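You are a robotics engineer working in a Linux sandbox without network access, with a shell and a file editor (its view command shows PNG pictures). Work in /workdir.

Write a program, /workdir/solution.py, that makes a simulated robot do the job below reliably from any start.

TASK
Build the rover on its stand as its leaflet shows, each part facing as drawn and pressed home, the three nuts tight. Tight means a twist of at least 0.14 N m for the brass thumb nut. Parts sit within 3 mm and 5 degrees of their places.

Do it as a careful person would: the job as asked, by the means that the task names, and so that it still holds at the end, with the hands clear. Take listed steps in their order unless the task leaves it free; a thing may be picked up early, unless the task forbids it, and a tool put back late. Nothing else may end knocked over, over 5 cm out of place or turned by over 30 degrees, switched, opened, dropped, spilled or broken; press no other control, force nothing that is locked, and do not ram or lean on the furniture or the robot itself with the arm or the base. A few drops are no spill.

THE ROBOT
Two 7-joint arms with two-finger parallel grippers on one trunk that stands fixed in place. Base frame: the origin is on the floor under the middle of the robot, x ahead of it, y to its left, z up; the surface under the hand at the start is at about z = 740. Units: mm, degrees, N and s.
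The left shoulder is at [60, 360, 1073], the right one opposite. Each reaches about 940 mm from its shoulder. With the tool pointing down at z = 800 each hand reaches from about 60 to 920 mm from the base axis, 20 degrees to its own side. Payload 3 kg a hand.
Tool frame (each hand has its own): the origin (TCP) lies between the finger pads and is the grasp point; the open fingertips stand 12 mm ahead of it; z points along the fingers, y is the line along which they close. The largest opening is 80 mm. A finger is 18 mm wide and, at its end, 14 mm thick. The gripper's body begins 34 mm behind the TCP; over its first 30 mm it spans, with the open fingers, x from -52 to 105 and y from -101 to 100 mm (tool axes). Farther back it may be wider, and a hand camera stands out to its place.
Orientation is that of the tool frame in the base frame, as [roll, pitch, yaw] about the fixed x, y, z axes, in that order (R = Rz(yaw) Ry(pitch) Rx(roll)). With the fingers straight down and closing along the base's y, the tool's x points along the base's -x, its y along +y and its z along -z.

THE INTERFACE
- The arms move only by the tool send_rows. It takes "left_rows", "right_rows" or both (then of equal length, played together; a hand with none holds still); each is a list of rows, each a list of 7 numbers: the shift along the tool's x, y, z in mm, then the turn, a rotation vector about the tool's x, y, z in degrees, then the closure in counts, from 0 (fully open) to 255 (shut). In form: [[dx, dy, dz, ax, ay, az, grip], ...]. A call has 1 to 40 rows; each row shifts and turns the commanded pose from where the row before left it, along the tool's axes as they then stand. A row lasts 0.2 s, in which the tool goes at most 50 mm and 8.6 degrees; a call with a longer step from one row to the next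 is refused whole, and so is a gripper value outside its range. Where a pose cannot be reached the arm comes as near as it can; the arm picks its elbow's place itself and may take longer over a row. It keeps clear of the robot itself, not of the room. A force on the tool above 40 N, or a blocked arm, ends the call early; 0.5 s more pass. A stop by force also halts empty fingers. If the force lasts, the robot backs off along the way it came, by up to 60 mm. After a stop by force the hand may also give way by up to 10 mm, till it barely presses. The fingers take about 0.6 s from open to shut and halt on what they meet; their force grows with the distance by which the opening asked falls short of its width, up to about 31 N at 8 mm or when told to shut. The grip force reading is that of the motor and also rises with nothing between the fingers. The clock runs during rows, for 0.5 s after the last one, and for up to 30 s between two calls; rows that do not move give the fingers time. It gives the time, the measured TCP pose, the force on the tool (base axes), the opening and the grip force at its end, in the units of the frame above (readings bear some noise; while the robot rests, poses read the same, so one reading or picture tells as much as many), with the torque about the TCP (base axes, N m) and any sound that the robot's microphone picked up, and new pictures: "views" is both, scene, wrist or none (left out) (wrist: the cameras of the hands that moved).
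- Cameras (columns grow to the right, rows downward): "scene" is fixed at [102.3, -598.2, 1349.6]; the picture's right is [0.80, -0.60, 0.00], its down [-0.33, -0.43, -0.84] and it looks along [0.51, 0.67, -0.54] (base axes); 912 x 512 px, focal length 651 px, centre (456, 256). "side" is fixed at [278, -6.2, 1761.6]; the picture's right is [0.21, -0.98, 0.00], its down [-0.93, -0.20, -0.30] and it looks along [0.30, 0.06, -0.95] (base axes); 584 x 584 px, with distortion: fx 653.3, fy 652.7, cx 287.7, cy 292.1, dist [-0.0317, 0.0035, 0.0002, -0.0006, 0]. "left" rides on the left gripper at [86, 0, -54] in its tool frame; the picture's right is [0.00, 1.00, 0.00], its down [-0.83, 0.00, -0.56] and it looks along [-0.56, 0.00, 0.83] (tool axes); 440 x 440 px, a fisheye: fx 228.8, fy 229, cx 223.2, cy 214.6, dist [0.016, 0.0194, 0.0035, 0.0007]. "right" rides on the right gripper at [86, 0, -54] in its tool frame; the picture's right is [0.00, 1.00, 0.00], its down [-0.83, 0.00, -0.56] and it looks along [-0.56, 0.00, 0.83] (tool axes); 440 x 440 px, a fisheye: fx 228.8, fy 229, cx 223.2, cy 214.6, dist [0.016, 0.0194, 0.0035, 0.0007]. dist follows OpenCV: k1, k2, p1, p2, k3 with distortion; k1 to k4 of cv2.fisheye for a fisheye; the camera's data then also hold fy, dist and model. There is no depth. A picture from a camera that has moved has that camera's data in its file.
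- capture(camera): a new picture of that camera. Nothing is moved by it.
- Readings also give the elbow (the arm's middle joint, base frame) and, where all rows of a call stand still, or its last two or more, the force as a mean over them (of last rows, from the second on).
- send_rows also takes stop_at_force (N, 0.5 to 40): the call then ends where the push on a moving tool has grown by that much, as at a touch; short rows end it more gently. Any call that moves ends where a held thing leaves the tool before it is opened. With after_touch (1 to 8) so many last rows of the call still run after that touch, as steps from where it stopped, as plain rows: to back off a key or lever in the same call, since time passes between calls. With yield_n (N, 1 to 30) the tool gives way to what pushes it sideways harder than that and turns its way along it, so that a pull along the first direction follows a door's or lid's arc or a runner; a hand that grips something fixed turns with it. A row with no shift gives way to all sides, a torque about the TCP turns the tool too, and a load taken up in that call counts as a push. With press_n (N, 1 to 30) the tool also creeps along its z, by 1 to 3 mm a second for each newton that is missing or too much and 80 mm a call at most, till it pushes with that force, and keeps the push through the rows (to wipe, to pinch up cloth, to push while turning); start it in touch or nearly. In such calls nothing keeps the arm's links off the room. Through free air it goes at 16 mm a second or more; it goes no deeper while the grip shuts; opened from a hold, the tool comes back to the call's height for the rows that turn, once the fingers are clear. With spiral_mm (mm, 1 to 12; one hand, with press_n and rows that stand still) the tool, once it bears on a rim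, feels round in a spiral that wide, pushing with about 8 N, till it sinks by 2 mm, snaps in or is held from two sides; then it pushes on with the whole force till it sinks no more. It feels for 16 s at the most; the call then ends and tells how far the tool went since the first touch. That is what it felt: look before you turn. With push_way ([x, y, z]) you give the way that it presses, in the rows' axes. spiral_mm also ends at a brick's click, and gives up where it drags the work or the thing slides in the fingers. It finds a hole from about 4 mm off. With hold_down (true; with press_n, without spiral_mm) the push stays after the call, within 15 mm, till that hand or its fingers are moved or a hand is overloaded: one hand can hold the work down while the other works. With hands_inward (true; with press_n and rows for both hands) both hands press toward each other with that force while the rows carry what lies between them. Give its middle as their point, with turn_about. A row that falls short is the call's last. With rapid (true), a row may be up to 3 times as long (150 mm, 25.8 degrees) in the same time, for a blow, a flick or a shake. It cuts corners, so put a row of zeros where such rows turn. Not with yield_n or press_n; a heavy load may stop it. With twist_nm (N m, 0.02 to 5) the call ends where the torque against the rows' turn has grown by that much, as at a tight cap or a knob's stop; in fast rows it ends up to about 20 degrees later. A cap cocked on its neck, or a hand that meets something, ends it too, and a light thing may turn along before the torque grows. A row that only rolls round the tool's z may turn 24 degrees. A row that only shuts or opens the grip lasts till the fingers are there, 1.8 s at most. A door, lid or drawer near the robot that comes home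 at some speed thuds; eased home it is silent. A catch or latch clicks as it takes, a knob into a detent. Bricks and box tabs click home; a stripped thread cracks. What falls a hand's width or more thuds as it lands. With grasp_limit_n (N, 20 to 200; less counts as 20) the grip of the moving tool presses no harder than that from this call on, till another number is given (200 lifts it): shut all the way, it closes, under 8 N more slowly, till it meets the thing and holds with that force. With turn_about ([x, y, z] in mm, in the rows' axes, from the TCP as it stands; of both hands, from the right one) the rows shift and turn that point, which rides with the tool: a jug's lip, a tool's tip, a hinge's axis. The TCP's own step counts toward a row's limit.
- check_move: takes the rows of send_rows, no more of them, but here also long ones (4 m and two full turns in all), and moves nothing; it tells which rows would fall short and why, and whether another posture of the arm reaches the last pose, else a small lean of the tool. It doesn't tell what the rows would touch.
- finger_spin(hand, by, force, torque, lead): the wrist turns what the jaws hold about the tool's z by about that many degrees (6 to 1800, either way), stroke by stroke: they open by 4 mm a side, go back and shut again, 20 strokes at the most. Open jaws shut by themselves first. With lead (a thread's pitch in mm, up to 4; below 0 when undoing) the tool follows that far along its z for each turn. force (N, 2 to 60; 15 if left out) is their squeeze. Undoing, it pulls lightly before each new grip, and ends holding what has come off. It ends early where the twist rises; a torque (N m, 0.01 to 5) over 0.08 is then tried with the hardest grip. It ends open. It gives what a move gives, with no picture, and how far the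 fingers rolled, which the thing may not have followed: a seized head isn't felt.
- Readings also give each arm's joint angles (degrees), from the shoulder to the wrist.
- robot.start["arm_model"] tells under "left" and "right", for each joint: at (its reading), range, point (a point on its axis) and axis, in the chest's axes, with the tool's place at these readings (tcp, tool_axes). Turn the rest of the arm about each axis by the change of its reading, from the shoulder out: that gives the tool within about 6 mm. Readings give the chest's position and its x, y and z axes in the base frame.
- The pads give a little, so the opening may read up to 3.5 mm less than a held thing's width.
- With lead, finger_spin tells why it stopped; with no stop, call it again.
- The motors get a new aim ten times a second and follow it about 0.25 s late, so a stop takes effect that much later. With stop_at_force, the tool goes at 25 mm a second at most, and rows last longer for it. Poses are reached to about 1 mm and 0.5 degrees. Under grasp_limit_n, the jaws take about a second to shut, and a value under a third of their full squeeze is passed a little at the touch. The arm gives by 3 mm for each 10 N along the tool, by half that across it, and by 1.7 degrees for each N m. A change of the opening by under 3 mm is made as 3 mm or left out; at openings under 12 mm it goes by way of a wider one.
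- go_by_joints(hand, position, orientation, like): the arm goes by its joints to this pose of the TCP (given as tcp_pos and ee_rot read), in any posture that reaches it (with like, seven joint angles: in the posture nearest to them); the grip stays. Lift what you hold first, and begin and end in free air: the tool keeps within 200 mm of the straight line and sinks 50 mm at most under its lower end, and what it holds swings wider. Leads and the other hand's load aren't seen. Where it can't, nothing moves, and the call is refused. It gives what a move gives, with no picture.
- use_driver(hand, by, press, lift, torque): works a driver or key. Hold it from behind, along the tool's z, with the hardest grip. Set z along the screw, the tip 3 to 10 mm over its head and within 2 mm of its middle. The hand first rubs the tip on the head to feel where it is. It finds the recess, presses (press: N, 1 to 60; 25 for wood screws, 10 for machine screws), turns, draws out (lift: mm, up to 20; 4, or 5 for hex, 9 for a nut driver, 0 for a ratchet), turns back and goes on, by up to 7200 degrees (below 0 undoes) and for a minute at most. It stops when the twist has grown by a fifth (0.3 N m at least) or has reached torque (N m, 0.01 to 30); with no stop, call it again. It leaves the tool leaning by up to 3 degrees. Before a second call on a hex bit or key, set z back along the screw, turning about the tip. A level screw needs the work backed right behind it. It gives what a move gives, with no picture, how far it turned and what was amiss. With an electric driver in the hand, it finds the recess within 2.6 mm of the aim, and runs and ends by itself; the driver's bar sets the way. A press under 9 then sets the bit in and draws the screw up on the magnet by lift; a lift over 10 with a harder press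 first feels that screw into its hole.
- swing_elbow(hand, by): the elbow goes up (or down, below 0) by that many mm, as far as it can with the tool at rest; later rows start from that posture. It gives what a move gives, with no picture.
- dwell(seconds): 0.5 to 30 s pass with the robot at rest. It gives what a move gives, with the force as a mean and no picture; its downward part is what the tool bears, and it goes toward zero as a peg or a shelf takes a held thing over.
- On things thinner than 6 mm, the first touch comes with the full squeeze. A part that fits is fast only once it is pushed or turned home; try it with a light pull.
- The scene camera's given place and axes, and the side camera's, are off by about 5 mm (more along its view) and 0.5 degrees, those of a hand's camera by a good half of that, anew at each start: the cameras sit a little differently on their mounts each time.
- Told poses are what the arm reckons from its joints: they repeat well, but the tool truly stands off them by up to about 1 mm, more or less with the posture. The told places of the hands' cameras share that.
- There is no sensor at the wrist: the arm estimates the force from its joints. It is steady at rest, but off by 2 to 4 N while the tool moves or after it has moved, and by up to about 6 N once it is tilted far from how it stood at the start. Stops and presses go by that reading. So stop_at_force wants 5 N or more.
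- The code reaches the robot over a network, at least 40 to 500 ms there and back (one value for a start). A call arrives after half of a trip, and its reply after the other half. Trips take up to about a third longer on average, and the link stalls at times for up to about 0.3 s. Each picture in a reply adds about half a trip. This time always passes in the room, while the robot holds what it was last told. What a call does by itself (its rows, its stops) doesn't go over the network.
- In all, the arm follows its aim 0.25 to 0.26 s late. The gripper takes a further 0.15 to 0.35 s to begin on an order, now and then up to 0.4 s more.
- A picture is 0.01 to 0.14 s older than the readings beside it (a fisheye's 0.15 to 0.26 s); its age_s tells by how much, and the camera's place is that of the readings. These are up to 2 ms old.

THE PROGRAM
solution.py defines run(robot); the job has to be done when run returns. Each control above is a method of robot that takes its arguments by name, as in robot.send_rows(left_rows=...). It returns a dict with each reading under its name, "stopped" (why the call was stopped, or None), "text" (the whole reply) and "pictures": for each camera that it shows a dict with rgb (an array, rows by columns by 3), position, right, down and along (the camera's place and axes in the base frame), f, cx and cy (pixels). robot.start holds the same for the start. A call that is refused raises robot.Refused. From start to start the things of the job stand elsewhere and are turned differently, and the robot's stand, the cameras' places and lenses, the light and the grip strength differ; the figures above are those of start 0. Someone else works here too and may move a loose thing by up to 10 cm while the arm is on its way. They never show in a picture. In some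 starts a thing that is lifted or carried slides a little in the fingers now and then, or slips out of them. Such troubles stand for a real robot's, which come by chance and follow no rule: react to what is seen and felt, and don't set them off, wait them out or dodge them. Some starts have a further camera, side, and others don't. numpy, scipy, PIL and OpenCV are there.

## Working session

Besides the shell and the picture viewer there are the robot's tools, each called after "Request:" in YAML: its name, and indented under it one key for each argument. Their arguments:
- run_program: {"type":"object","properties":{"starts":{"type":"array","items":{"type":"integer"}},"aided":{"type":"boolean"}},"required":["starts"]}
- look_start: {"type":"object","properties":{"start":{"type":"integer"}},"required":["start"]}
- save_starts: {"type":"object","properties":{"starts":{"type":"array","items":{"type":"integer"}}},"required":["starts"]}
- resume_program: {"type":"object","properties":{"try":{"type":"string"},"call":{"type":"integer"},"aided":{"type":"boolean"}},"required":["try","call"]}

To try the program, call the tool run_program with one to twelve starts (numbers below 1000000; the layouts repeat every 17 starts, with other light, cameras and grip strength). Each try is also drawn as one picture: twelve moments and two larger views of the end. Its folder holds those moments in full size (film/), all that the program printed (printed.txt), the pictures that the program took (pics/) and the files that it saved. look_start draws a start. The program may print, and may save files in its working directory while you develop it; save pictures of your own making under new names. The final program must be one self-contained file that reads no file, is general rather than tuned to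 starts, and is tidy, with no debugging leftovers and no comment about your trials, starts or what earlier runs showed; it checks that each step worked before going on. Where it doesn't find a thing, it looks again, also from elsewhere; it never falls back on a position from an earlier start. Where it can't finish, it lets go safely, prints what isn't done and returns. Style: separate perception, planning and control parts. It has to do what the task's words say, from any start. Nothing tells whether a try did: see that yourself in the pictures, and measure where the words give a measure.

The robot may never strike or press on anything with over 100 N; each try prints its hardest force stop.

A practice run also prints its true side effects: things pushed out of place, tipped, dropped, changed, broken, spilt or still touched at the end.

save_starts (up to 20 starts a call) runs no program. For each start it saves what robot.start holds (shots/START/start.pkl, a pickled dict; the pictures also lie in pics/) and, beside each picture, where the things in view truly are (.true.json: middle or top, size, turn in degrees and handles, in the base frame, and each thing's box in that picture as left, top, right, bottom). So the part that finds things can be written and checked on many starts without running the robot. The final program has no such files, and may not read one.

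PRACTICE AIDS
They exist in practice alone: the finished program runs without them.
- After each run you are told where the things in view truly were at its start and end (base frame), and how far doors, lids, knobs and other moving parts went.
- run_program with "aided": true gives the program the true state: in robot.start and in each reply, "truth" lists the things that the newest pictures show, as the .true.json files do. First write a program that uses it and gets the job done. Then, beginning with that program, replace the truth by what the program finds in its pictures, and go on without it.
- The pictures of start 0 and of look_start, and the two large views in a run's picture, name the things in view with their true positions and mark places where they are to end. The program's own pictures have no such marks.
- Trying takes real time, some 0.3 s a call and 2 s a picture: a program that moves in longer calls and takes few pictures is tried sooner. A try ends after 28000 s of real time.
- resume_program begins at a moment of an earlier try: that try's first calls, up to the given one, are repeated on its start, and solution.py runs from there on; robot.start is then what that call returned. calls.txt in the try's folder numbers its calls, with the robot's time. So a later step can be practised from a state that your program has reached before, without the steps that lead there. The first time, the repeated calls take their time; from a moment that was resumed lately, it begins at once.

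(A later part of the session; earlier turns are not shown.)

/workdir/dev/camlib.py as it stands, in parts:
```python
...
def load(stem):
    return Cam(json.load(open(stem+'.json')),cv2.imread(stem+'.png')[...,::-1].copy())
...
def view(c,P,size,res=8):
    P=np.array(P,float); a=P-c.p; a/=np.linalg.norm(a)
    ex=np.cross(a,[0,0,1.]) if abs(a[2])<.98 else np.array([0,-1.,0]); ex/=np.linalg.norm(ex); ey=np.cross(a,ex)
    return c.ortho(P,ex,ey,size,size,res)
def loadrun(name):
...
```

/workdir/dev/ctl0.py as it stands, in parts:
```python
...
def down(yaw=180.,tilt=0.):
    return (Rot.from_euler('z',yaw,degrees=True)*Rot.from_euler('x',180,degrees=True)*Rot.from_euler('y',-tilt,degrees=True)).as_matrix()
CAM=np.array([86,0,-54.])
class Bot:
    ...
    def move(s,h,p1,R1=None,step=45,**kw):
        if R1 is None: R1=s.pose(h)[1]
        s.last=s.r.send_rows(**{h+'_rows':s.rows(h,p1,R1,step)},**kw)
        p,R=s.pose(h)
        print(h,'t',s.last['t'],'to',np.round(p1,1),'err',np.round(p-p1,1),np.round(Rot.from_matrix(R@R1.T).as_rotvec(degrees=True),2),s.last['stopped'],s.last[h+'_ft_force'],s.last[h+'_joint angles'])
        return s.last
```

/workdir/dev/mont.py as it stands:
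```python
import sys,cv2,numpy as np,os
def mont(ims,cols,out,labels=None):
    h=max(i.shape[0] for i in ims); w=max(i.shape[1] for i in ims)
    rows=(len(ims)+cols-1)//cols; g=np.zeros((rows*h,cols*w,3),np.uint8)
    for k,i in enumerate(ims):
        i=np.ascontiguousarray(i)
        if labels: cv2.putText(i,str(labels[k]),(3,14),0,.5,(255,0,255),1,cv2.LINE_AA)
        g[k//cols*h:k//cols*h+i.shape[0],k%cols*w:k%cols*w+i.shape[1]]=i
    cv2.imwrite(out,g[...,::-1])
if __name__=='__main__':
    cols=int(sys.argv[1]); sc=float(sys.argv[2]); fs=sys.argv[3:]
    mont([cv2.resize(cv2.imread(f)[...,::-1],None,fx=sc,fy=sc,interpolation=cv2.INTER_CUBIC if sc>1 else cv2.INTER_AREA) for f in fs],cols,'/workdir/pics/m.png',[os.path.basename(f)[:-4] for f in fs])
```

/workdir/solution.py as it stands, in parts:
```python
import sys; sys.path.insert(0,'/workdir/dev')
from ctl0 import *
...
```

View /workdir/pics/m.png

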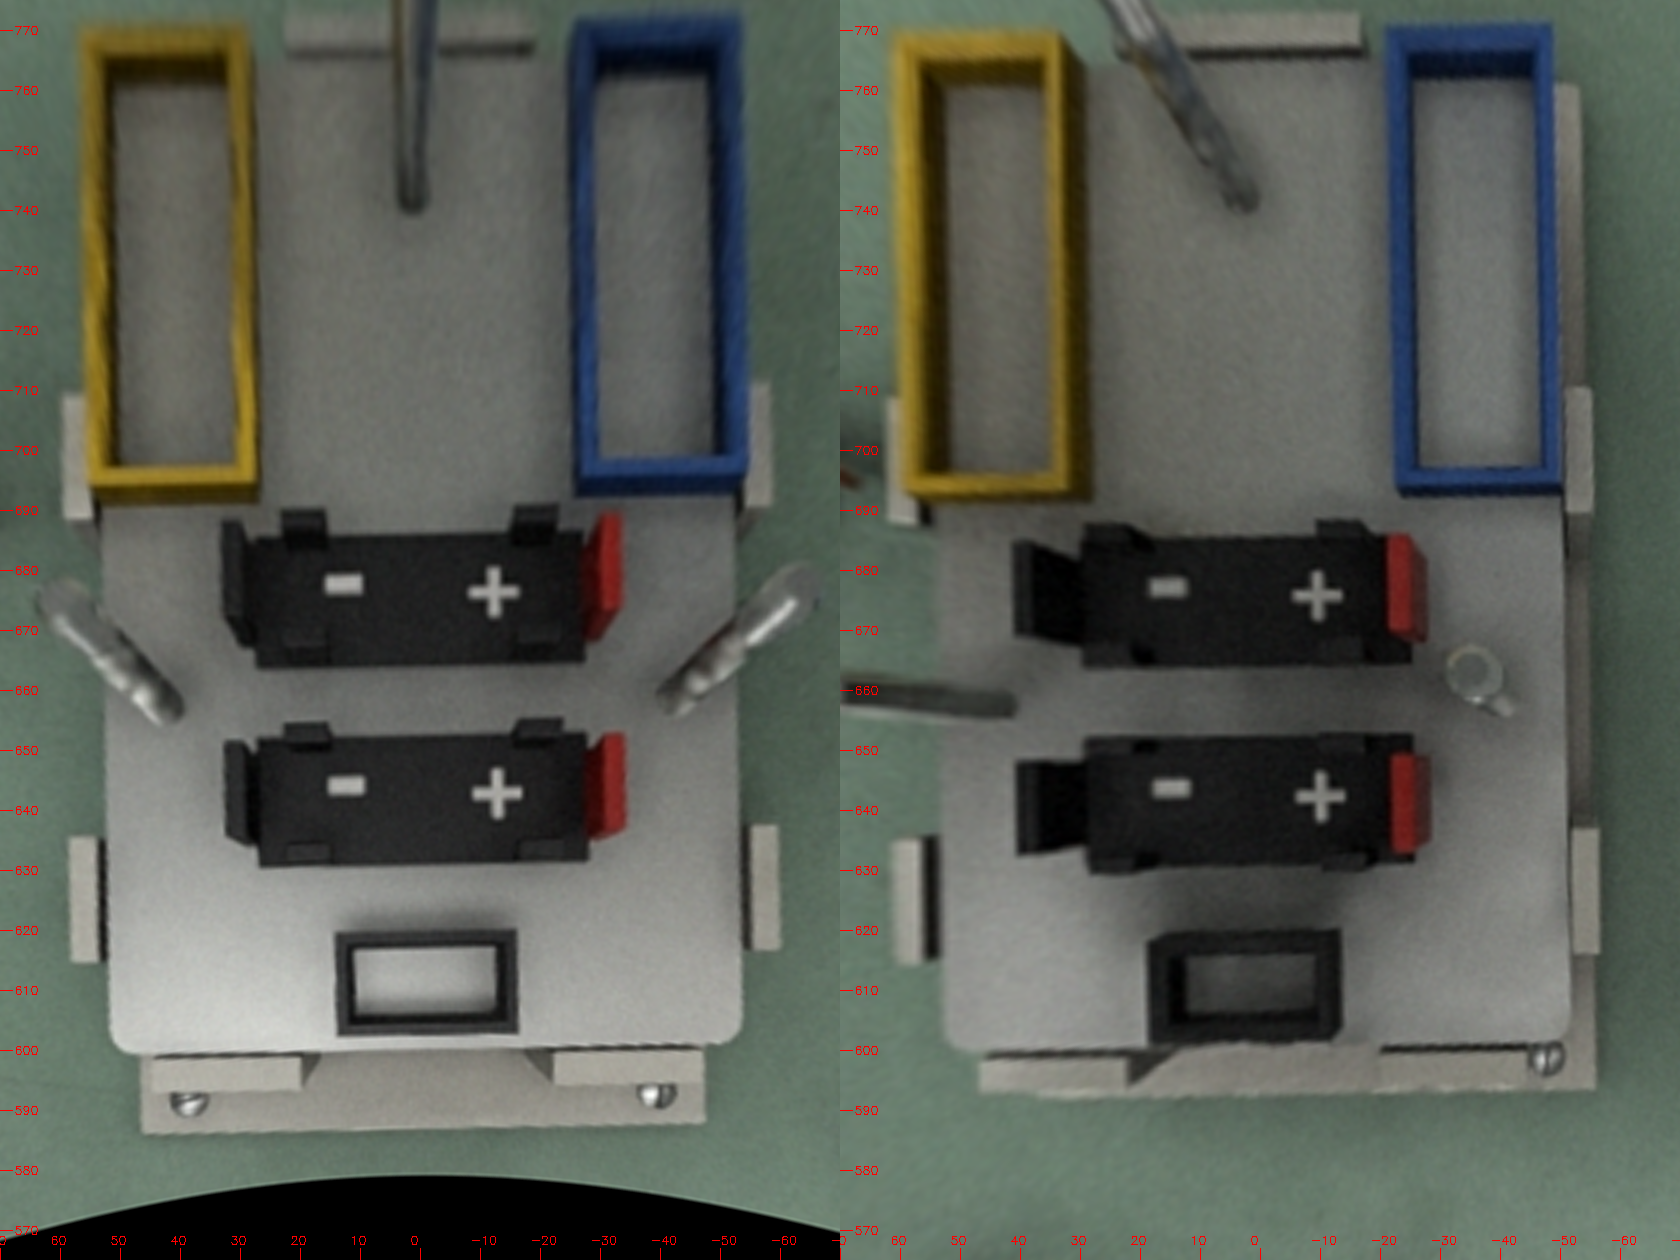

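```bash
mkdir -p /workdir/src; cd /workdir/src; cat > a_geometry.py <<'E'
import copy
import itertools
import math

import cv2
import numpy as np
from scipy.optimize import least_squares
from scipy.spatial.transform import Rotation

# ----------------------------------------------------------------------------
# Geometry.  A pose is a 4 x 4 matrix; lengths are in mm, angles in degrees.
# ----------------------------------------------------------------------------

UP = np.array([0.0, 0.0, 1.0])


def shift(x=0.0, y=0.0, z=0.0):
    pose = np.eye(4)
    pose[:3, 3] = x, y, z
    return pose


def turn(x=0.0, y=0.0, z=0.0):
    """The pose that turns by a rotation vector."""
    pose = np.eye(4)
    pose[:3, :3] = cv2.Rodrigues(np.radians([float(x), float(y), float(z)]))[0]
    return pose


def nudge(step):
    """The pose for six numbers: a shift and a rotation vector."""
    pose = turn(*step[3:6])
    pose[:3, 3] = step[:3]
    return pose


def six(pose):
    """The inverse of nudge."""
    return np.r_[pose[:3, 3], Rotation.from_matrix(pose[:3, :3]).as_rotvec(degrees=True)]


def inverse(pose):
    out = np.eye(4)
    out[:3, :3] = pose[:3, :3].T
    out[:3, 3] = -pose[:3, 3] @ pose[:3, :3]
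    return out


def carry(pose, points):
    return np.asarray(points, float) @ pose[:3, :3].T + pose[:3, 3]


def placed(pose, position):
    """The same orientation at another position."""
    out = pose.copy()
    out[:3, 3] = position
    return out


def heading(vector):
    return math.degrees(math.atan2(vector[1], vector[0]))


def wrap(angle):
    return (angle + 180.0) % 360.0 - 180.0


def angle_between(a, b):
    return math.degrees(math.acos(np.clip(np.dot(a, b) / np.linalg.norm(a) / np.linalg.norm(b), -1, 1)))


def length(vector):
    return float(np.linalg.norm(vector))
E
cat > c_render.py <<'E'
# ----------------------------------------------------------------------------
# Perception: pictures, drawing of shapes, fitting of drawn shapes to pictures
# ----------------------------------------------------------------------------


class Lens:
    """The fisheye of a hand camera, with two by two rays for each pixel."""

    def __init__(self, data):
        self.focal = np.array([data["f"], data.get("fy", data["f"])], float)
        self.centre = np.array([data["cx"], data["cy"]], float) - PIXEL_ORIGIN
        self.dist = np.asarray(data["dist"], float)
        self.rows, self.cols = data["rgb"].shape[:2]
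        row, col = np.mgrid[:2 * self.rows, :2 * self.cols]
        fine = (np.dstack([col, row]) + np.random.default_rng(0).random(col.shape + (2,))) / 2 - 0.5
        row, col = np.mgrid[:self.rows, :self.cols]
        self.rays = {1: self.ray(np.dstack([col, row])).astype(np.float32), 2: self.ray(fine).astype(np.float32)}

    def pixel(self, points):
        radial = np.hypot(points[..., 0], points[..., 1]) + 1e-9
        angle = np.arctan2(radial, points[..., 2])
        return points[..., :2] * (self._bend(angle) / radial)[..., None] * self.focal + self.centre

    def ray(self, pixels):
        flat = (np.asarray(pixels, float) - self.centre) / self.focal
        bent = np.hypot(flat[..., 0], flat[..., 1]) + 1e-9
        angles = np.linspace(0, 1.6, 3200)
        angle = np.interp(bent, self._bend(angles), angles)
        return np.concatenate([flat * (np.sin(angle) / bent)[..., None], np.cos(angle)[..., None]], -1)

    def _bend(self, angle):
        square, k = angle * angle, self.dist
        return angle * (1 + square * (k[0] + square * (k[1] + square * (k[2] + square * k[3]))))


class Drawing:
    """Solids cast into a window (left, top, right, bottom) of a picture.

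    scene lists (shape, pose in the camera's frame).  For each ray, face holds the number of the face that it meets
    (0 for none) and depth how far away that is."""

    CORNERS = np.array([c for c in itertools.product((-1, 0, 1), repeat=3)], float)

    def __init__(self, lens, scene, window, fineness):
        self.window, self.fineness = window, fineness
        left, top, right, bottom = (fineness * edge for edge in window)
        self.rays = lens.rays[fineness][top:bottom, left:right]
        self.face = np.zeros(self.rays.shape[:2], np.int32)
        self.depth = np.full(self.rays.shape[:2], FAR, np.float32)
        self.solids = [(owner, solid, pose @ solid.pose) for owner, (shape, pose) in enumerate(scene) for solid in shape]
        for number, (_, solid, pose) in enumerate(self.solids):
            outline = (lens.pixel(carry(pose, self.CORNERS * solid.half)) + 0.5) * fineness - (left, top)
            slack = 2 + 0.04 * np.ptp(outline, axis=0).max()
            (x0, y0), (x1, y1) = np.maximum(outline.min(0) - slack, 0).astype(int), (outline.max(0) + slack).astype(int)
            area = np.s_[y0:max(y1, 0), x0:max(x1, 0)]
            if self.depth[area].size:
                depth, side = self._cast(solid, pose, self.rays[area])
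                nearer = depth < self.depth[area]
                self.depth[area][nearer] = depth[nearer]
                self.face[area][nearer] = side[nearer] + (1 + 3 * number)
        self.owner = np.array([-1] + [owner for owner, _, _ in self.solids for _ in range(3)])
        self.material = np.array([0] + [solid.material for _, solid, _ in self.solids for _ in range(3)])

    @staticmethod
    def _cast(solid, pose, rays):
        start = (-pose[:3, 3] @ pose[:3, :3] / solid.half).astype(np.float32)
        way = np.tensordot((pose[:3, :3] / solid.half).T.astype(np.float32), rays, (1, 2))
        with np.errstate(all="ignore"):
            pace = 1 / way
            middle, spread = -start[:, None, None] * pace, np.abs(pace)
            enter, leave = middle - spread, middle + spread
            if solid.round:
                square = way[0] * way[0] + way[1] * way[1]
                nearest = -(start[0] * way[0] + start[1] * way[1]) / square
                chord = np.sqrt(nearest * nearest - (start[0] ** 2 + start[1] ** 2 - 1) / square)
                wall, side, out = nearest - chord, 0, nearest + chord
            else:
                wall, side, out = np.maximum(enter[0], enter[1]), enter[1] > enter[0], np.minimum(leave[0], leave[1])
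            depth = np.maximum(wall, enter[2])
            met = (depth < np.minimum(out, leave[2])) & (depth > 0)
            return np.where(met, depth, np.float32(FAR)), np.where(enter[2] > wall, 2, side)

    def per_pixel(self, values):
        """A value for each ray, averaged over each pixel."""
        size = self.window[2] - self.window[0], self.window[3] - self.window[1]
        return cv2.resize(values.astype(np.float32, copy=False), size, interpolation=cv2.INTER_AREA)

    def per_face(self, values):
        """A value for each pixel, summed over each face."""
        spread = cv2.resize(values, self.face.shape[::-1], interpolation=cv2.INTER_NEAREST)
        return np.bincount(self.face.ravel(), spread.ravel(), len(self.owner)) / self.fineness ** 2

    def foremost(self, reach):
        """For each pixel, the face and the point nearest to the camera within reach: an edge moves with these."""
        fine, size = self.fineness, 2 * reach * self.fineness + 1
        order = np.round(np.minimum(self.depth, 2000) * 4).astype(np.float64) * 4096 + self.face
        order = cv2.erode(order, np.ones((size, size), np.uint8))[::fine, ::fine]
        return (order % 4096).astype(int), self.rays[::fine, ::fine] * (order // 4096 / 4)[..., None]

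    def lighting(self, up):
        """How bright each face should be: the light comes from above."""
        light = [1.0]
        for _, solid, pose in self.solids:
            rise = -np.sign(pose[:3, 3] @ pose[:3, :3]) * (up @ pose[:3, :3])
            if solid.round:
                rise[0] = 0.8 * math.sqrt(max(0.0, 1 - rise[2] ** 2))
            light.extend(0.62 + 0.38 * np.maximum(rise, -0.3))
        return np.array(light)


def blur(image, sigma):
    return cv2.GaussianBlur(image, (0, 0), sigma, borderType=cv2.BORDER_REPLICATE)


def window_around(lens, scene, margin):
    corners = np.vstack([carry(pose @ solid.pose, Drawing.CORNERS * solid.half) for shape, pose in scene for solid in shape])
    pixels = lens.pixel(corners)
    left, top = np.maximum(pixels.min(0) - margin, 0).astype(int)
    right, bottom = np.minimum(pixels.max(0) + margin, (lens.cols, lens.rows)).astype(int)
    return (left, top, right, bottom) if right - left > 8 and bottom - top > 8 else None


class Comparison:
    """A drawing, coloured to match its window of a picture, and what is left over."""

    def __init__(self, view, drawing, softness, free_colours=True):
        left, top, right, bottom = drawing.window
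        seen, usable = view.image[top:bottom, left:right], view.usable[top:bottom, left:right]
        sigma = math.hypot(view.sharpness, softness)
        seen = blur(seen, softness) if softness else seen
        empty = blur(drawing.per_pixel(drawing.face == 0), sigma)
        vague = blur(drawing.per_pixel((drawing.material == VAGUE)[drawing.face]), sigma)
        backdrop = self._backdrop(seen, empty, usable, 2.0 + 3 * softness)
        tint, light = view.tints(), drawing.lighting(view.up)
        shade = np.ones(len(light))
        self.weight = usable * np.clip(1 - 6 * vague, 0, 1)
        trust = self.weight * (1 - empty)
        for round_ in range(4 if free_colours else 1):
            if round_:
                tint, shade = self._recolour(drawing, seen - drawn, trust, sigma, tint, shade, light)
            colours = (tint[drawing.material] * (shade * light)[:, None]).astype(np.float32)
            colours[0] = 0
            drawn = blur(drawing.per_pixel(colours[drawing.face]), sigma) + empty[..., None] * backdrop
        level = blur(self.weight * drawn.mean(2), 4 + 3 * softness) + 1e-3
        gain = (blur(self.weight * seen.mean(2), 4 + 3 * softness) + 1e-3) / level
        self.tint, self.seen, self.backdrop, self.empty = tint, seen, backdrop, empty
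        self.drawn = drawn * gain[..., None] if free_colours else drawn
        self.scale = 1 / (0.25 * view.table.mean() + blur(seen.mean(2), 2.5))
        self.error = self._emphasise(seen - self.drawn)

    def _emphasise(self, difference):
        """Shadows and highlights change the brightness, so differences of hue count for more."""
        return (difference - 0.55 * difference.mean(2, keepdims=True)) * self.scale[..., None]

    @staticmethod
    def _backdrop(seen, empty, usable, sigma):
        clear = (np.clip(empty * 12 - 11, 0, 1) * usable).astype(np.float32)
        total, weight = 1e-7 * seen, 1e-7
        for share, size in ((1, sigma), (0.003, 3 * sigma)):
            total = total + share * blur(seen * clear[..., None], size)
            weight = weight + share * blur(clear, size)[..., None]
        return total / weight

    @staticmethod
    def _recolour(drawing, rest, trust, sigma, tint, shade, light):
        rest = blur(rest * trust[..., None], sigma)
        area = drawing.per_face(blur(trust, sigma))
        sums = np.stack([drawing.per_face(np.ascontiguousarray(rest[..., c])) for c in range(3)], 1)
        base = tint[drawing.material] * light[:, None]
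        change = ((sums * base).sum(1) / (base * base).sum(1) - 4 * (shade - 1)) / (area + 4)
        change = np.clip(shade + change, 0.3, 2.5) - shade
        sums -= (change * area)[:, None] * base
        shade = shade + change
        bright = shade * light
        extent = np.bincount(drawing.material, area * bright * bright, len(tint)) + 4
        tint = tint + np.stack([np.bincount(drawing.material, sums[:, c] * bright, len(tint)) / extent for c in range(3)], 1)
        return np.maximum(tint, 3), shade

    def equations(self, lens, points, moving, motion):
        """Normal equations for a motion (points x 3 x freedoms, in the camera's frame) of the pixels that move."""
        slopes = [self._emphasise(cv2.Scharr(self.drawn, cv2.CV_32F, dx, 1 - dx) / 32)[moving] for dx in (1, 0)]
        points, error = points[moving].astype(float), self.error[moving]
        here = lens.pixel(points)
        flow = np.stack([(lens.pixel(points + 0.01 * axis) - here) / 0.01 for axis in np.eye(3)], -1)
        slope = -np.stack(slopes, -1) @ flow @ motion
        size = (error * error).sum(1)
        edges = (slopes[0] ** 2 + slopes[1] ** 2).sum(1)
        weight = self.weight[moving] / (1 + size / (0.04 ** 2 + 0.5 * edges))
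        weighted = (slope * weight[:, None, None]).reshape(-1, motion.shape[-1])
        return weighted.T @ slope.reshape(weighted.shape), weighted.T @ error.ravel()


def rigid_motion(points, frame):
    """How points move for a shift (mm) and a turn (degrees) in the axes of a frame."""
    arms = points - frame[:3, 3]
    axes = frame[:3, :3].T
    return np.stack([np.broadcast_to(a, arms.shape) for a in axes] + [np.cross(np.radians(a), arms) for a in axes], -1)
E
cat > ../dev/shapes0.py <<'E'
import sys; sys.path.insert(0,'/workdir/dev')
exec(open('/workdir/src/a_geometry.py').read())
FAR=1e4; PIXEL_ORIGIN=0.0
MATERIALS=dict(table=(1,1,1),vague=(1,1,1),plate=(1.15,.95,1.05),tab=(1.35,1.08,1.15),black=(.28,.22,.25),white=(1.6,1.25,1.4),yellow=(1.45,.9,.15),blue=(.35,.5,1.3),red=(1.3,.25,.25),
 orange=(1.75,.65,.25),green=(.5,1,.45),board=(.22,.6,.42),teal=(.25,.8,.9),purple=(.8,.35,1.05),brass=(1.1,.65,.15),steel=(1.2,.95,1.05),finger=(1.1,.95,1.15),hole=(.35,.3,.33))
NAMES=list(MATERIALS); VAGUE=1
exec(open('/workdir/src/c_render.py').read())
class Solid:
    def __init__(s,material,pose,half,round_):
        s.material=NAMES.index(material); s.pose=pose; s.half=np.array(half,float); s.round=round_
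def box(m,x,y,z):
    lo,hi=np.array([sorted(x),sorted(y),sorted(z)],float).T
    return Solid(m,shift(*(lo+hi)/2),(hi-lo)/2,False)
def rod(m,r,x,y,z):
    sp=[v if isinstance(v,tuple) else (v,v) for v in (x,y,z)]
    k=[isinstance(v,tuple) for v in (x,y,z)].index(True)
    return Solid(m,shift(*np.mean(sp,1))@[turn(y=90),turn(x=90),turn()][k],(r,r,abs(sp[k][1]-sp[k][0])/2),True)
def about(c,s): return (c-s/2,c+s/2)
def frame(m,x,y,lx,ly,w,z):
    return [box(m,about(x+s*(lx+w)/2,w),about(y,ly+2*w),z) for s in(-1,1)]+[box(m,about(x,lx),about(y+s*(ly+w)/2,w),z) for s in(-1,1)]
def slab(m,x,y,z,r):
    return [box(m,(x[0]+r,x[1]-r),y,z),box(m,x,(y[0]+r,y[1]-r),z)]+[rod(m,r,a,b,z) for a in(x[0]+r,x[1]-r) for b in(y[0]+r,y[1]-r)]
import camlib, json
_L={}
class View:
    def __init__(s,c):
        d=dict(f=c.f,fy=c.fy,cx=c.cx,cy=c.cy,dist=c.dist,rgb=c.rgb)
        if 'l' not in _L: _L['l']=Lens(d)
        s.lens=_L['l']; s.image=c.rgb.astype(np.float32); s.hand=c.hand
        s.told=np.eye(4); s.told[:3,:3]=c.R; s.told[:3,3]=c.p
        s.up=c.R[2].copy(); s.sharpness=.8
        s.usable=(s.lens.rays[1][...,2]>.53).astype(np.float32)
        im=s.image[:290].reshape(-1,3); m=(im[:,1]>im[:,0]*1.1)&(im[:,1]>im[:,2]*1.03)&(im[:,1]<im[:,0]*1.5)&(im[:,1]>50)
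        s.table=np.median(im[m],0) if m.sum()>500 else np.array([100,125,108.])
    def tints(s): return np.array(list(MATERIALS.values()))*s.table
def multi_fit(views,build,dims,poses,cal,free,its=(2,2,1,1,.5,0,0,0,0),fitcal=True,posesig=(5,5,5,5,5,5),viewsig=(.3,.15),extra=None,show=None,dimsig=3,verbose=True):
    """views: list of (View, pose key). dims: dict. poses: dict key->4x4. cal: dict hand->6"""
    keys=list(poses); nd=len(free); hands=['left','right']
    N=nd+6*len(keys)+12+6*len(views); x=np.zeros(N); d0=dict(dims); P0=dict(poses); c0={h:np.array(cal[h]) for h in hands}
    ps=lambda k: posesig[k] if isinstance(posesig,dict) else posesig
    sig=np.r_[[dimsig]*nd,np.concatenate([ps(k) for k in keys]),np.tile([3,3,3,.5,.5,.5] if fitcal else [1e-3]*6,2),np.tile([viewsig[0]]*3+[viewsig[1]]*3,len(views))]
    for soft in its:
        D=dict(d0); D.update({k:d0[k]+x[i] for i,k in enumerate(free)})
        shape=build(D); alt=[build({**D,k:D[k]+.01}) for k in free]
        H=np.diag(1/sig**2); g=-x/sig**2; out=[]; tot=[]
        for vi,(v,key) in enumerate(views):
            ip=nd+6*keys.index(key); ic=nd+6*len(keys)+6*hands.index(v.hand); iv=nd+6*len(keys)+12+6*vi
            cam=v.told@nudge(c0[v.hand]+x[ic:ic+6]+x[iv:iv+6])
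            T=inverse(cam)@P0[key]@nudge(x[ip:ip+6])
            scene=[(shape,T)]+([(s_,inverse(cam)@p_) for s_,p_ in extra(v)] if extra else [])
            win=window_around(v.lens,scene[:1],10)
            if win is None: continue
            dr=Drawing(v.lens,scene,win,2); cp=Comparison(v,dr,soft)
            face,pts=dr.foremost(2+int(soft*1.5)); mv=dr.owner[face]==0
            if mv.sum()<20: continue
            p=pts[mv].astype(float); si=(face[mv]-1)//3
            M=np.zeros((len(p),3,nd+12)); M[:,:,nd:nd+6]=rigid_motion(p,T); M[:,:,nd+6:]=-rigid_motion(p,np.eye(4))
            for j in np.unique(si):
                sel=si==j; s0=shape[j]; q=carry(inverse(T@s0.pose),p[sel])/s0.half; qc=np.clip(q,-1,1)
                if s0.round: qc[:,:2]=q[:,:2]/np.maximum(1,np.hypot(q[:,0],q[:,1]))[:,None]
                base=None
                for i,a in enumerate(alt):
                    s1=a[j]
                    if np.abs(s1.half-s0.half).max()+np.abs(s1.pose-s0.pose).max()>1e-9:
                        if base is None: base=carry(T@s0.pose,qc*s0.half)
                        M[sel,:,i]=(carry(T@s1.pose,qc*s1.half)-base)/.01
            h,b=cp.equations(v.lens,pts,mv,M); h/=.1**2; b/=.1**2
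            A=np.zeros((nd+12,N)); A[:nd,:nd]=np.eye(nd); A[nd:nd+6,ip:ip+6]=np.eye(6); A[nd+6:,ic:ic+6]=np.eye(6); A[nd+6:,iv:iv+6]=np.eye(6)
            H+=A.T@h@A; g+=A.T@b; out.append((cp,dr,v)); tot.append(np.sqrt((cp.error[mv]**2).sum(1).mean()))
        dx=np.linalg.solve(H,g); x+=dx*(1.2 if soft==0 else 1)
    sd=np.sqrt(np.diag(np.linalg.inv(H)))
    D=dict(d0); D.update({k:round(float(d0[k]+x[i]),2) for i,k in enumerate(free)})
    P={k:P0[k]@nudge(x[nd+6*i:nd+6*i+6]) for i,k in enumerate(keys)}
    ic=nd+6*len(keys); Cc={h:c0[h]+x[ic+6*i:ic+6*i+6] for i,h in enumerate(hands)}
    if verbose:
        print('rms',np.round(np.mean(tot),4),'last step',np.abs(dx[:nd]).max().round(2) if nd else 0,' '.join(f'{k}={D[k]}'+('?' if sd[i]>.25 else '') for i,k in enumerate(free)))
        for k in keys: print('  pose',k,six(P[k]).round(2))
        if fitcal: print('  cal',{h:Cc[h].round(2).tolist() for h in hands},'view sd',x[ic+12:].reshape(-1,6).std(0).round(2))
    return D,P,Cc,out
def pairs(out,size=300):
    ims=[]
    for cp,dr,v in out:
        sc=size/max(cp.seen.shape[:2])
        for im in (cp.seen,cp.drawn*(.4+.6*cp.weight[...,None])): ims.append(cv2.resize((im*130/v.table[1]).clip(0,255).astype(np.uint8),None,fx=sc,fy=sc,interpolation=cv2.INTER_CUBIC))
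    return ims
from mont import mont
E
cd ../dev; cat > fit_chassis.py <<'E'
from shapes0 import *
import pickle,time
C=camlib.loadrun('004_')
dims=dict(px0=-81,px1=81,py=52,fx=44,fy=40.5,flx=65,fly=20,fw=3.2,fh=6,sx=-69.5,slx=11,sly=23,sw=3,sh=6,c1=-39,c2=-6,cw=21,cl=55,ch=4,ey=27.5,et=3.5,ew=16,eh=16,ky=18.5,kl=8,kx=9,kt=3,kh=11,my=12.5,
 ax=-23,ay=41,bx=58,sr=2.5,st=39,tz=2,tfx=-84.5,tfy=34,tfl=25,tt=5,tsy=56,ts1=-55,ts2=16,tsl=21,trx=84.5,trl=41,bx0=-99,bx1=95,by=56,bz=-23)
def build(d):
    globals().update(d)
    S=slab('plate',(px0,px1),(-py,py),(-3,0),5)
    S+=frame('yellow',fx,fy,flx,fly,fw,(0,fh))+frame('blue',fx,-fy,flx,fly,fw,(0,fh))+frame('black',sx,0,slx,sly,sw,(0,sh))
    for c in (c1,c2):
        S+=[box('black',about(c,cw),about(0,cl),(0,ch)),box('black',about(c,ew),about(ey,et),(0,eh)),box('red',about(c,ew),about(-ey,et),(0,eh))]
        S+=[box('black',about(c+a*kx,kt),about(b*ky,kl),(0,kh)) for a in(-1,1) for b in(-1,1)]
        S+=[box('white',about(c,8),about(-my,2),(0,ch+.2)),box('white',about(c,2),about(-my,8),(0,ch+.2)),box('white',about(c+1,3),about(my,6),(0,ch+.2))]
    S+=[rod('steel',sr,x,y,(0,st)) for x,y in((ax,ay),(ax,-ay),(bx,0))]
    for s in(-1,1):
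        S+=[box('tab',about(tfx,tt),about(s*tfy,tfl),(bz,tz))]+[box('tab',about(t,tsl),about(s*tsy,tt),(bz,tz)) for t in(ts1,ts2)]
    S+=[box('tab',about(trx,tt),about(0,trl),(bz,tz)),box('tab',(bx0,bx1),(-by,by),(bz-2,bz))]
    return S
if __name__=='__main__':
    V=[(View(C[k]),'c') for k in '003 006 008 013 016 018 020 023 025 028 084 086 089 099'.split()]
    cal=dict(right=np.load('cal0.npy'),left=np.zeros(6))
    t=time.time()
    D,P,cal,out=multi_fit(V,build,dims,{'c':shift(681,30,765)},cal,[],its=(4,4,3,3,2,2,1,1),posesig=(5,5,5,.01,.01,2))
    free=[k for k in dims if k not in('px0',)]
    D,P,cal,out=multi_fit(V,build,D,P,cal,free,its=(1,1,.5,.5,0,0,0,0),posesig=(5,5,5,.1,.1,2))
    print(time.time()-t)
    pickle.dump((D,P,cal),open('chassis.pkl','wb'))
    mont(pairs([out[i] for i in(0,4,11)],560),4,'../pics/m.png')
E
python3 fit_chassis.py
```

```text
rms 0.1459 last step 0 
  pose c [6.8053e+02 2.8710e+01 7.6930e+02 3.0000e-02 0.0000e+00 3.1000e-01]
  cal {'left': [0.25, -0.72, -3.21, -0.81, -0.38, -0.72], 'right': [2.8, -3.1, -3.47, -0.74, 0.57, -0.55]} view sd [0.87 1.54 0.96 0.75 0.38 0.32]
rms 0.1179 last step 0.76 px1=80.06 py=52.41 fx=45.86 fy=38.84 flx=65.32 fly=19.84 fw=3.45 fh=5.76 sx=-69.2 slx=10.97 sly=23.24 sw=2.63 sh=6.61 c1=-39.44 c2=-6.71 cw=20.92 cl=53.5 ch=2.62 ey=27.73 et=3.49 ew=14.16 eh=13.28 ky=17.9 kl=6.9 kx=8.83 kt=3.54 kh=9.42 my=12.07 ax=-22.78 ay=41.27 bx=60.0 sr=2.71 st=36.74 tz=2.78 tfx=-83.38 tfy=32.47 tfl=24.43 tt=4.69 tsy=55.04 ts1=-54.91 ts2=16.19 tsl=20.56 trx=85.14 trl=40.78 bx0=-100.8 bx1=99.19? by=57.04 bz=-26.62
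  pose c [6.8015e+02 2.9980e+01 7.7026e+02 5.0000e-02 1.0000e-02 5.1000e-01]
  cal {'left': [-0.76, -0.1, -2.01, -0.09, -0.02, -0.38], 'right': [3.59, -1.75, -2.38, 0.07, 0.47, -0.42]} view sd [0.67 0.68 0.47 0.15 0.13 0.16]
23.67707848548889
```

View /workdir/pics/m.png

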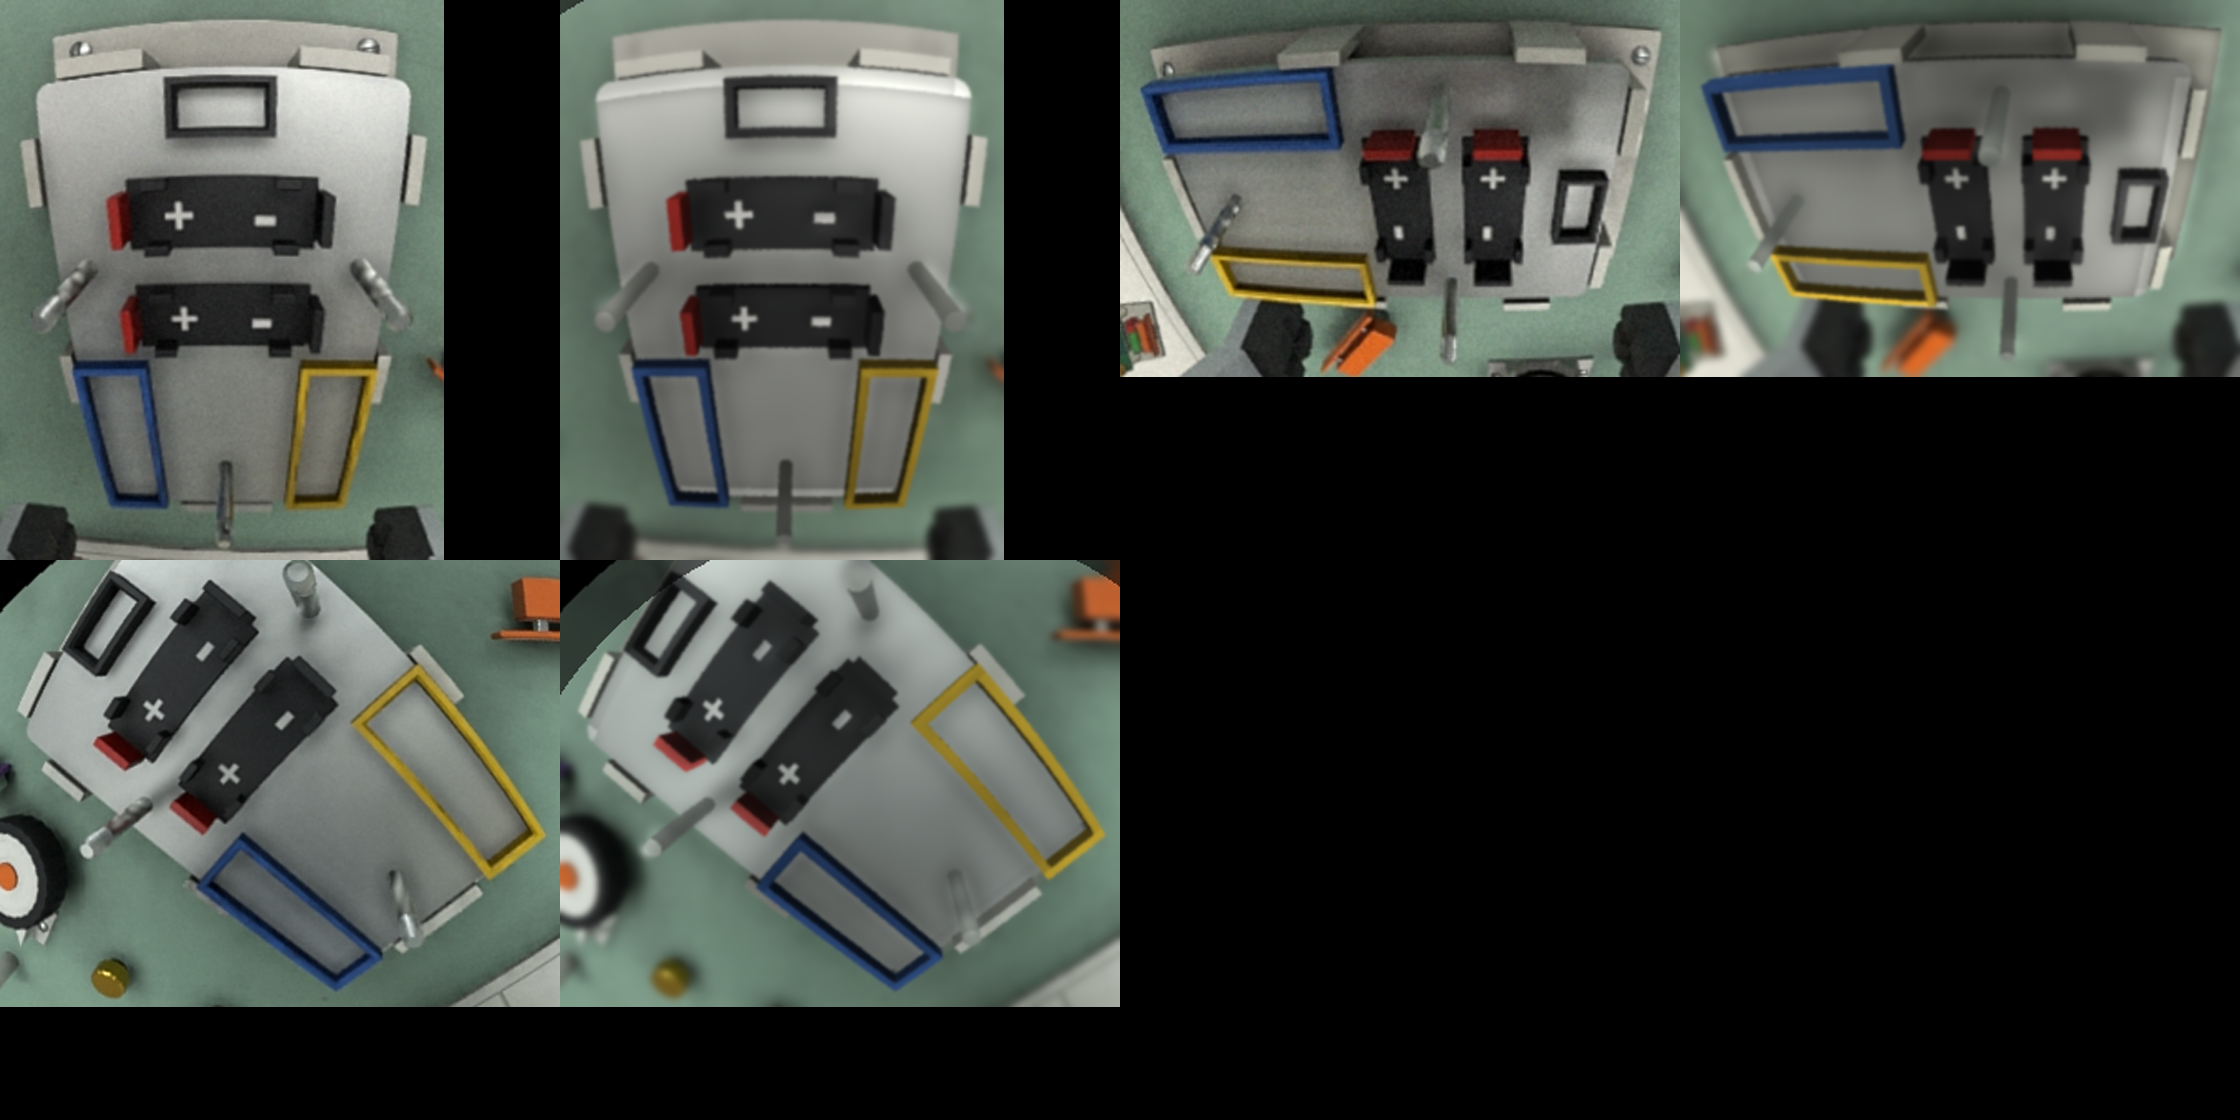

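```bash
cd /workdir; cat > solution.py <<'E'
import sys; sys.path.insert(0,'/workdir/dev')
from ctl0 import *
def run(robot):
    b=Bot(robot); h='right'
    b.move('left',[450,420,1090])
    b.move(h,[680,30,836],down(180),views='wrist')
    def show(tag,r):
        b.last=r; print(tag,r['t'],r[h+'_tcp_pos'],r[h+'_ee_rot'],r[h+'_ft_force'],r[h+'_gripper_width'],r[h+'_gripper_force'])
    r=robot.capture(camera='right'); print(r['text']); print(r['pictures']['right']['position'])
    for i in range(2): show('dwell',robot.dwell(seconds=.5))
    r=robot.capture(camera='right'); print(r['pictures']['right']['position'])
    for i in range(4): show('zero',robot.send_rows(right_rows=[[0,0,0,0,0,0,0]]))
    show('zero5',robot.send_rows(right_rows=[[0,0,0,0,0,0,0]]*5))
    for d in (.2,.2,.2,.2,-.2,-.2,-.2,-.2,.5,.5,-.5,-.5,2,-2): show(f'y{d}',robot.send_rows(right_rows=[[0,d,0,0,0,0,0]]))
    for d in (.2,.2,.2,-.2,-.2,-.2): show(f'rz{d}',robot.send_rows(right_rows=[[0,0,0,0,0,d,0]]))
    for d in (30,-30,30,-30): show(f'x{d}',robot.send_rows(right_rows=[[d,0,0,0,0,0,0]]+[[0]*7]*2))
    b.move(h,[520,-200,900],down(180))
    for g in (0,64,128,160,190,200,210,220,235,255,0): show(f'g{g}',robot.send_rows(right_rows=[[0,0,0,0,0,0,g]]*2,views='wrist' if g in(64,128,190,255) else 'none'))
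    # look at the left gripper
    b.move(h,[560,-150,960],down(270,0))
    R=down(270,56); b.move(h,np.array([560,-140,900])-R@CAM,R)
    for yaw,g in((180,0),(180,190),(135,190),(90,190),(225,190)):
        b.grip['left']=g
        b.move('left',[560,120,900],down(yaw))
        robot.dwell(seconds=.5); robot.capture(camera='right')
    print(robot.check_move(left_rows=[[-300,0,0,0,0,0,0],[0,-300,0,0,0,0,0]]))
E
```

```text
(no output)
```

Request:
run_program:
  starts: [0]

```text
start 0: the program ran to its end; ended at 72 s after 65 calls; force stops 0; side effects: none; picture: runs/005_start0/film.png
truly, at the start (base frame, mm): controller deck middle [739.0, 272.0, 750.0], turned -91.0 degrees; spacer sleeve middle [620.0, -192.0, 754.0], turned -126.0 degrees; spacer sleeve middle [525.0, 17.0, 754.0], turned -173.0 degrees; spacer sleeve middle [548.0, 172.0, 754.0], turned 18.0 degrees; yellow gear motor middle [613.0, 308.0, 751.0], turned 98.0 degrees; rover wheel middle [606.0, 195.0, 771.0], turned 0.0 degrees; battery middle [539.0, 302.0, 747.0], turned -74.0 degrees; blue gear motor middle [493.0, -108.0, 751.0], turned -42.0 degrees; rover wheel middle [606.0, -135.0, 771.0], turned -180.0 degrees; battery middle [475.0, 159.0, 747.0], turned -117.0 degrees; brass thumb nut middle [751.0, -111.0, 748.0], turned -59.0 degrees; brass thumb nut middle [491.0, -251.0, 748.0], turned 114.0 degrees; brass thumb nut middle [685.0, -128.0, 748.0], turned -168.0 degrees; driver module middle [757.0, -258.0, 750.0], turned -96.0 degrees; radio module middle [574.0, -77.0, 760.0], turned 115.0 degrees; range sensor middle [518.0, 91.0, 754.0], turned -136.0 degrees
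truly, at the end (base frame, mm): controller deck middle [739.0, 272.0, 750.0], turned -91.0 degrees; spacer sleeve middle [620.0, -192.0, 754.0], turned -126.0 degrees; spacer sleeve middle [525.0, 17.0, 754.0], turned -173.0 degrees; spacer sleeve middle [548.0, 172.0, 754.0], turned 18.0 degrees; yellow gear motor middle [613.0, 308.0, 751.0], turned 98.0 degrees; rover wheel middle [606.0, 195.0, 771.0], turned 0.0 degrees; battery middle [539.0, 302.0, 747.0], turned -74.0 degrees; blue gear motor middle [493.0, -108.0, 751.0], turned -42.0 degrees; rover wheel middle [606.0, -135.0, 771.0], turned -180.0 degrees; battery middle [475.0, 159.0, 747.0], turned -117.0 degrees; brass thumb nut middle [751.0, -111.0, 748.0], turned -59.0 degrees; brass thumb nut middle [491.0, -251.0, 748.0], turned 114.0 degrees; brass thumb nut middle [685.0, -128.0, 748.0], turned -168.0 degrees; driver module middle [757.0, -258.0, 750.0], turned -96.0 degrees; radio module middle [574.0, -77.0, 760.0], turned 115.0 degrees; range sensor middle [518.0, 91.0, 754.0], turned -136.0 degrees
-179.9] [0.1, -0.7, 0.0] 80.1 0.1
x30 30.6 [649.4, 29.1, 836.4] [-180.0, 0.0, -179.9] [-0.1, 0.9, -1.2] 80.1 0.1
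x-30 31.8 [679.0, 29.3, 835.6] [-180.0, 0.0, -179.9] [-0.9, 1.8, -1.0] 80.1 0.0
right t 34.5 to [ 520 -200  900] err [0.6 1.  0.1] [-0.  -0.   0.1] None [-0.1, 1.4, -1.9] [14.3, 6.2, 4.9, 139.6, -1.0, 34.2, 19.9]
g0 36.2 [520.7, -199.0, 900.1] [-180.0, 0.0, -179.9] [-0.1, 1.4, -1.9] 80.1 0.2
g64 37.6 [519.9, -199.7, 900.0] [-180.0, 0.0, -179.9] [0.3, 1.1, -1.2] 59.9 0.1
g128 39.0 [519.9, -199.7, 900.0] [-180.0, 0.0, -179.9] [0.3, 1.1, -1.2] 40.0 0.1
g160 40.4 [519.9, -199.7, 900.0] [-180.0, 0.0, -179.9] [0.3, 1.1, -1.2] 30.0 0.1
g190 41.6 [519.9, -199.7, 900.0] [-180.0, 0.0, -179.9] [0.2, 1.1, -1.1] 19.9 0.0
g200 42.6 [519.9, -199.7, 900.0] [-180.0, 0.0, -179.9] [0.3, 1.0, -1.1] 17.1 0.1
g210 44.0 [519.9, -199.7, 900.0] [-180.0, 0.0, -179.9] [0.1, 0.9, -1.1] 14.0 0.0
g220 45.0 [519.9, -199.7, 900.0] [-180.0, 0.0, -179.9] [0.1, 1.0, -1.0] 10.9 0.1
g235 46.2 [519.9, -199.7, 900.0] [-180.0, 0.0, -179.9] [0.1, 1.1, -1.2] 5.9 0.0
g255 47.9 [519.9, -199.7, 900.0] [-180.0, 0.0, -179.9] [0.2, 1.0, -1.2] 0.0 24.5
g0 49.8 [519.9, -199.7, 900.0] [-180.0, 0.0, -179.9] [0.1, 1.1, -1.1] 80.1 0.0
right t 52.7 to [ 560 -150  960] err [1.2 0.1 0.9] [-0.2  0.1 -0.1] None [0.4, 0.2, -1.5] [10.6, 7.6, 12.3, 126.6, -2.4, 46.1, -65.4]
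right t 55.0 to [560.  -47.1 941.1] err [-0.5 -0.3 -0.6] [ 0.2  -0.17 -0.05] None [0.8, -2.5, -1.6] [-3.2, 17.2, 26.6, 126.4, 77.5, 44.7, -131.4]
left t 57.5 to [560 120 900] err [-0.4 -0.3 -0.3] [ 0.1  0.1 -0. ] None [-0.7, 1.0, -1.1] [13.0, 15.7, 12.7, 126.1, -5.5, 38.8, 29.5]
left t 59.9 to [560 120 900] err [0.  0.4 0.1] [0. 0. 0.] None [-1.5, -0.7, 0.2] [12.9, 15.6, 12.7, 126.2, -5.4, 38.7, 29.4]
left t 62.9 to [560 120 900] err [0.2 0.5 0.2] [-0.   0.  -0.2] None [-0.1, 0.5, 0.1] [6.9, 16.1, 18.6, 126.1, -8.2, 38.9, -13.9]
left t 65.9 to [560 120 900] err [-0.6 -0.8  0.4] [ 0.2 -0.1  0.2] None [0.4, 0.7, -0.7] [1.0, 16.8, 24.8, 126.0, -11.3, 39.2, -56.2]
left t 71.0 to [560 120 900] err [ 0.5 -0.1 -0.2] [-0.5   0.07  0.3 ] None [-1.7, -0.4, -0.2] [19.4, 15.4, 6.1, 126.2, -1.9, 38.3, 72.0]
{'stopped': None, 'text': 'left hand would fall short: row 2 (row 2: the arm is stretched; short by 178.0 mm and 0.0 degrees; no clear posture reaches the last pose from here)', 'left hand would fall short': 'row 2 (row 2: the arm is stretched; short by 178.0 mm and 0.0 degrees; no clear posture reaches the last pose from here)', 'pictures': {}}
```

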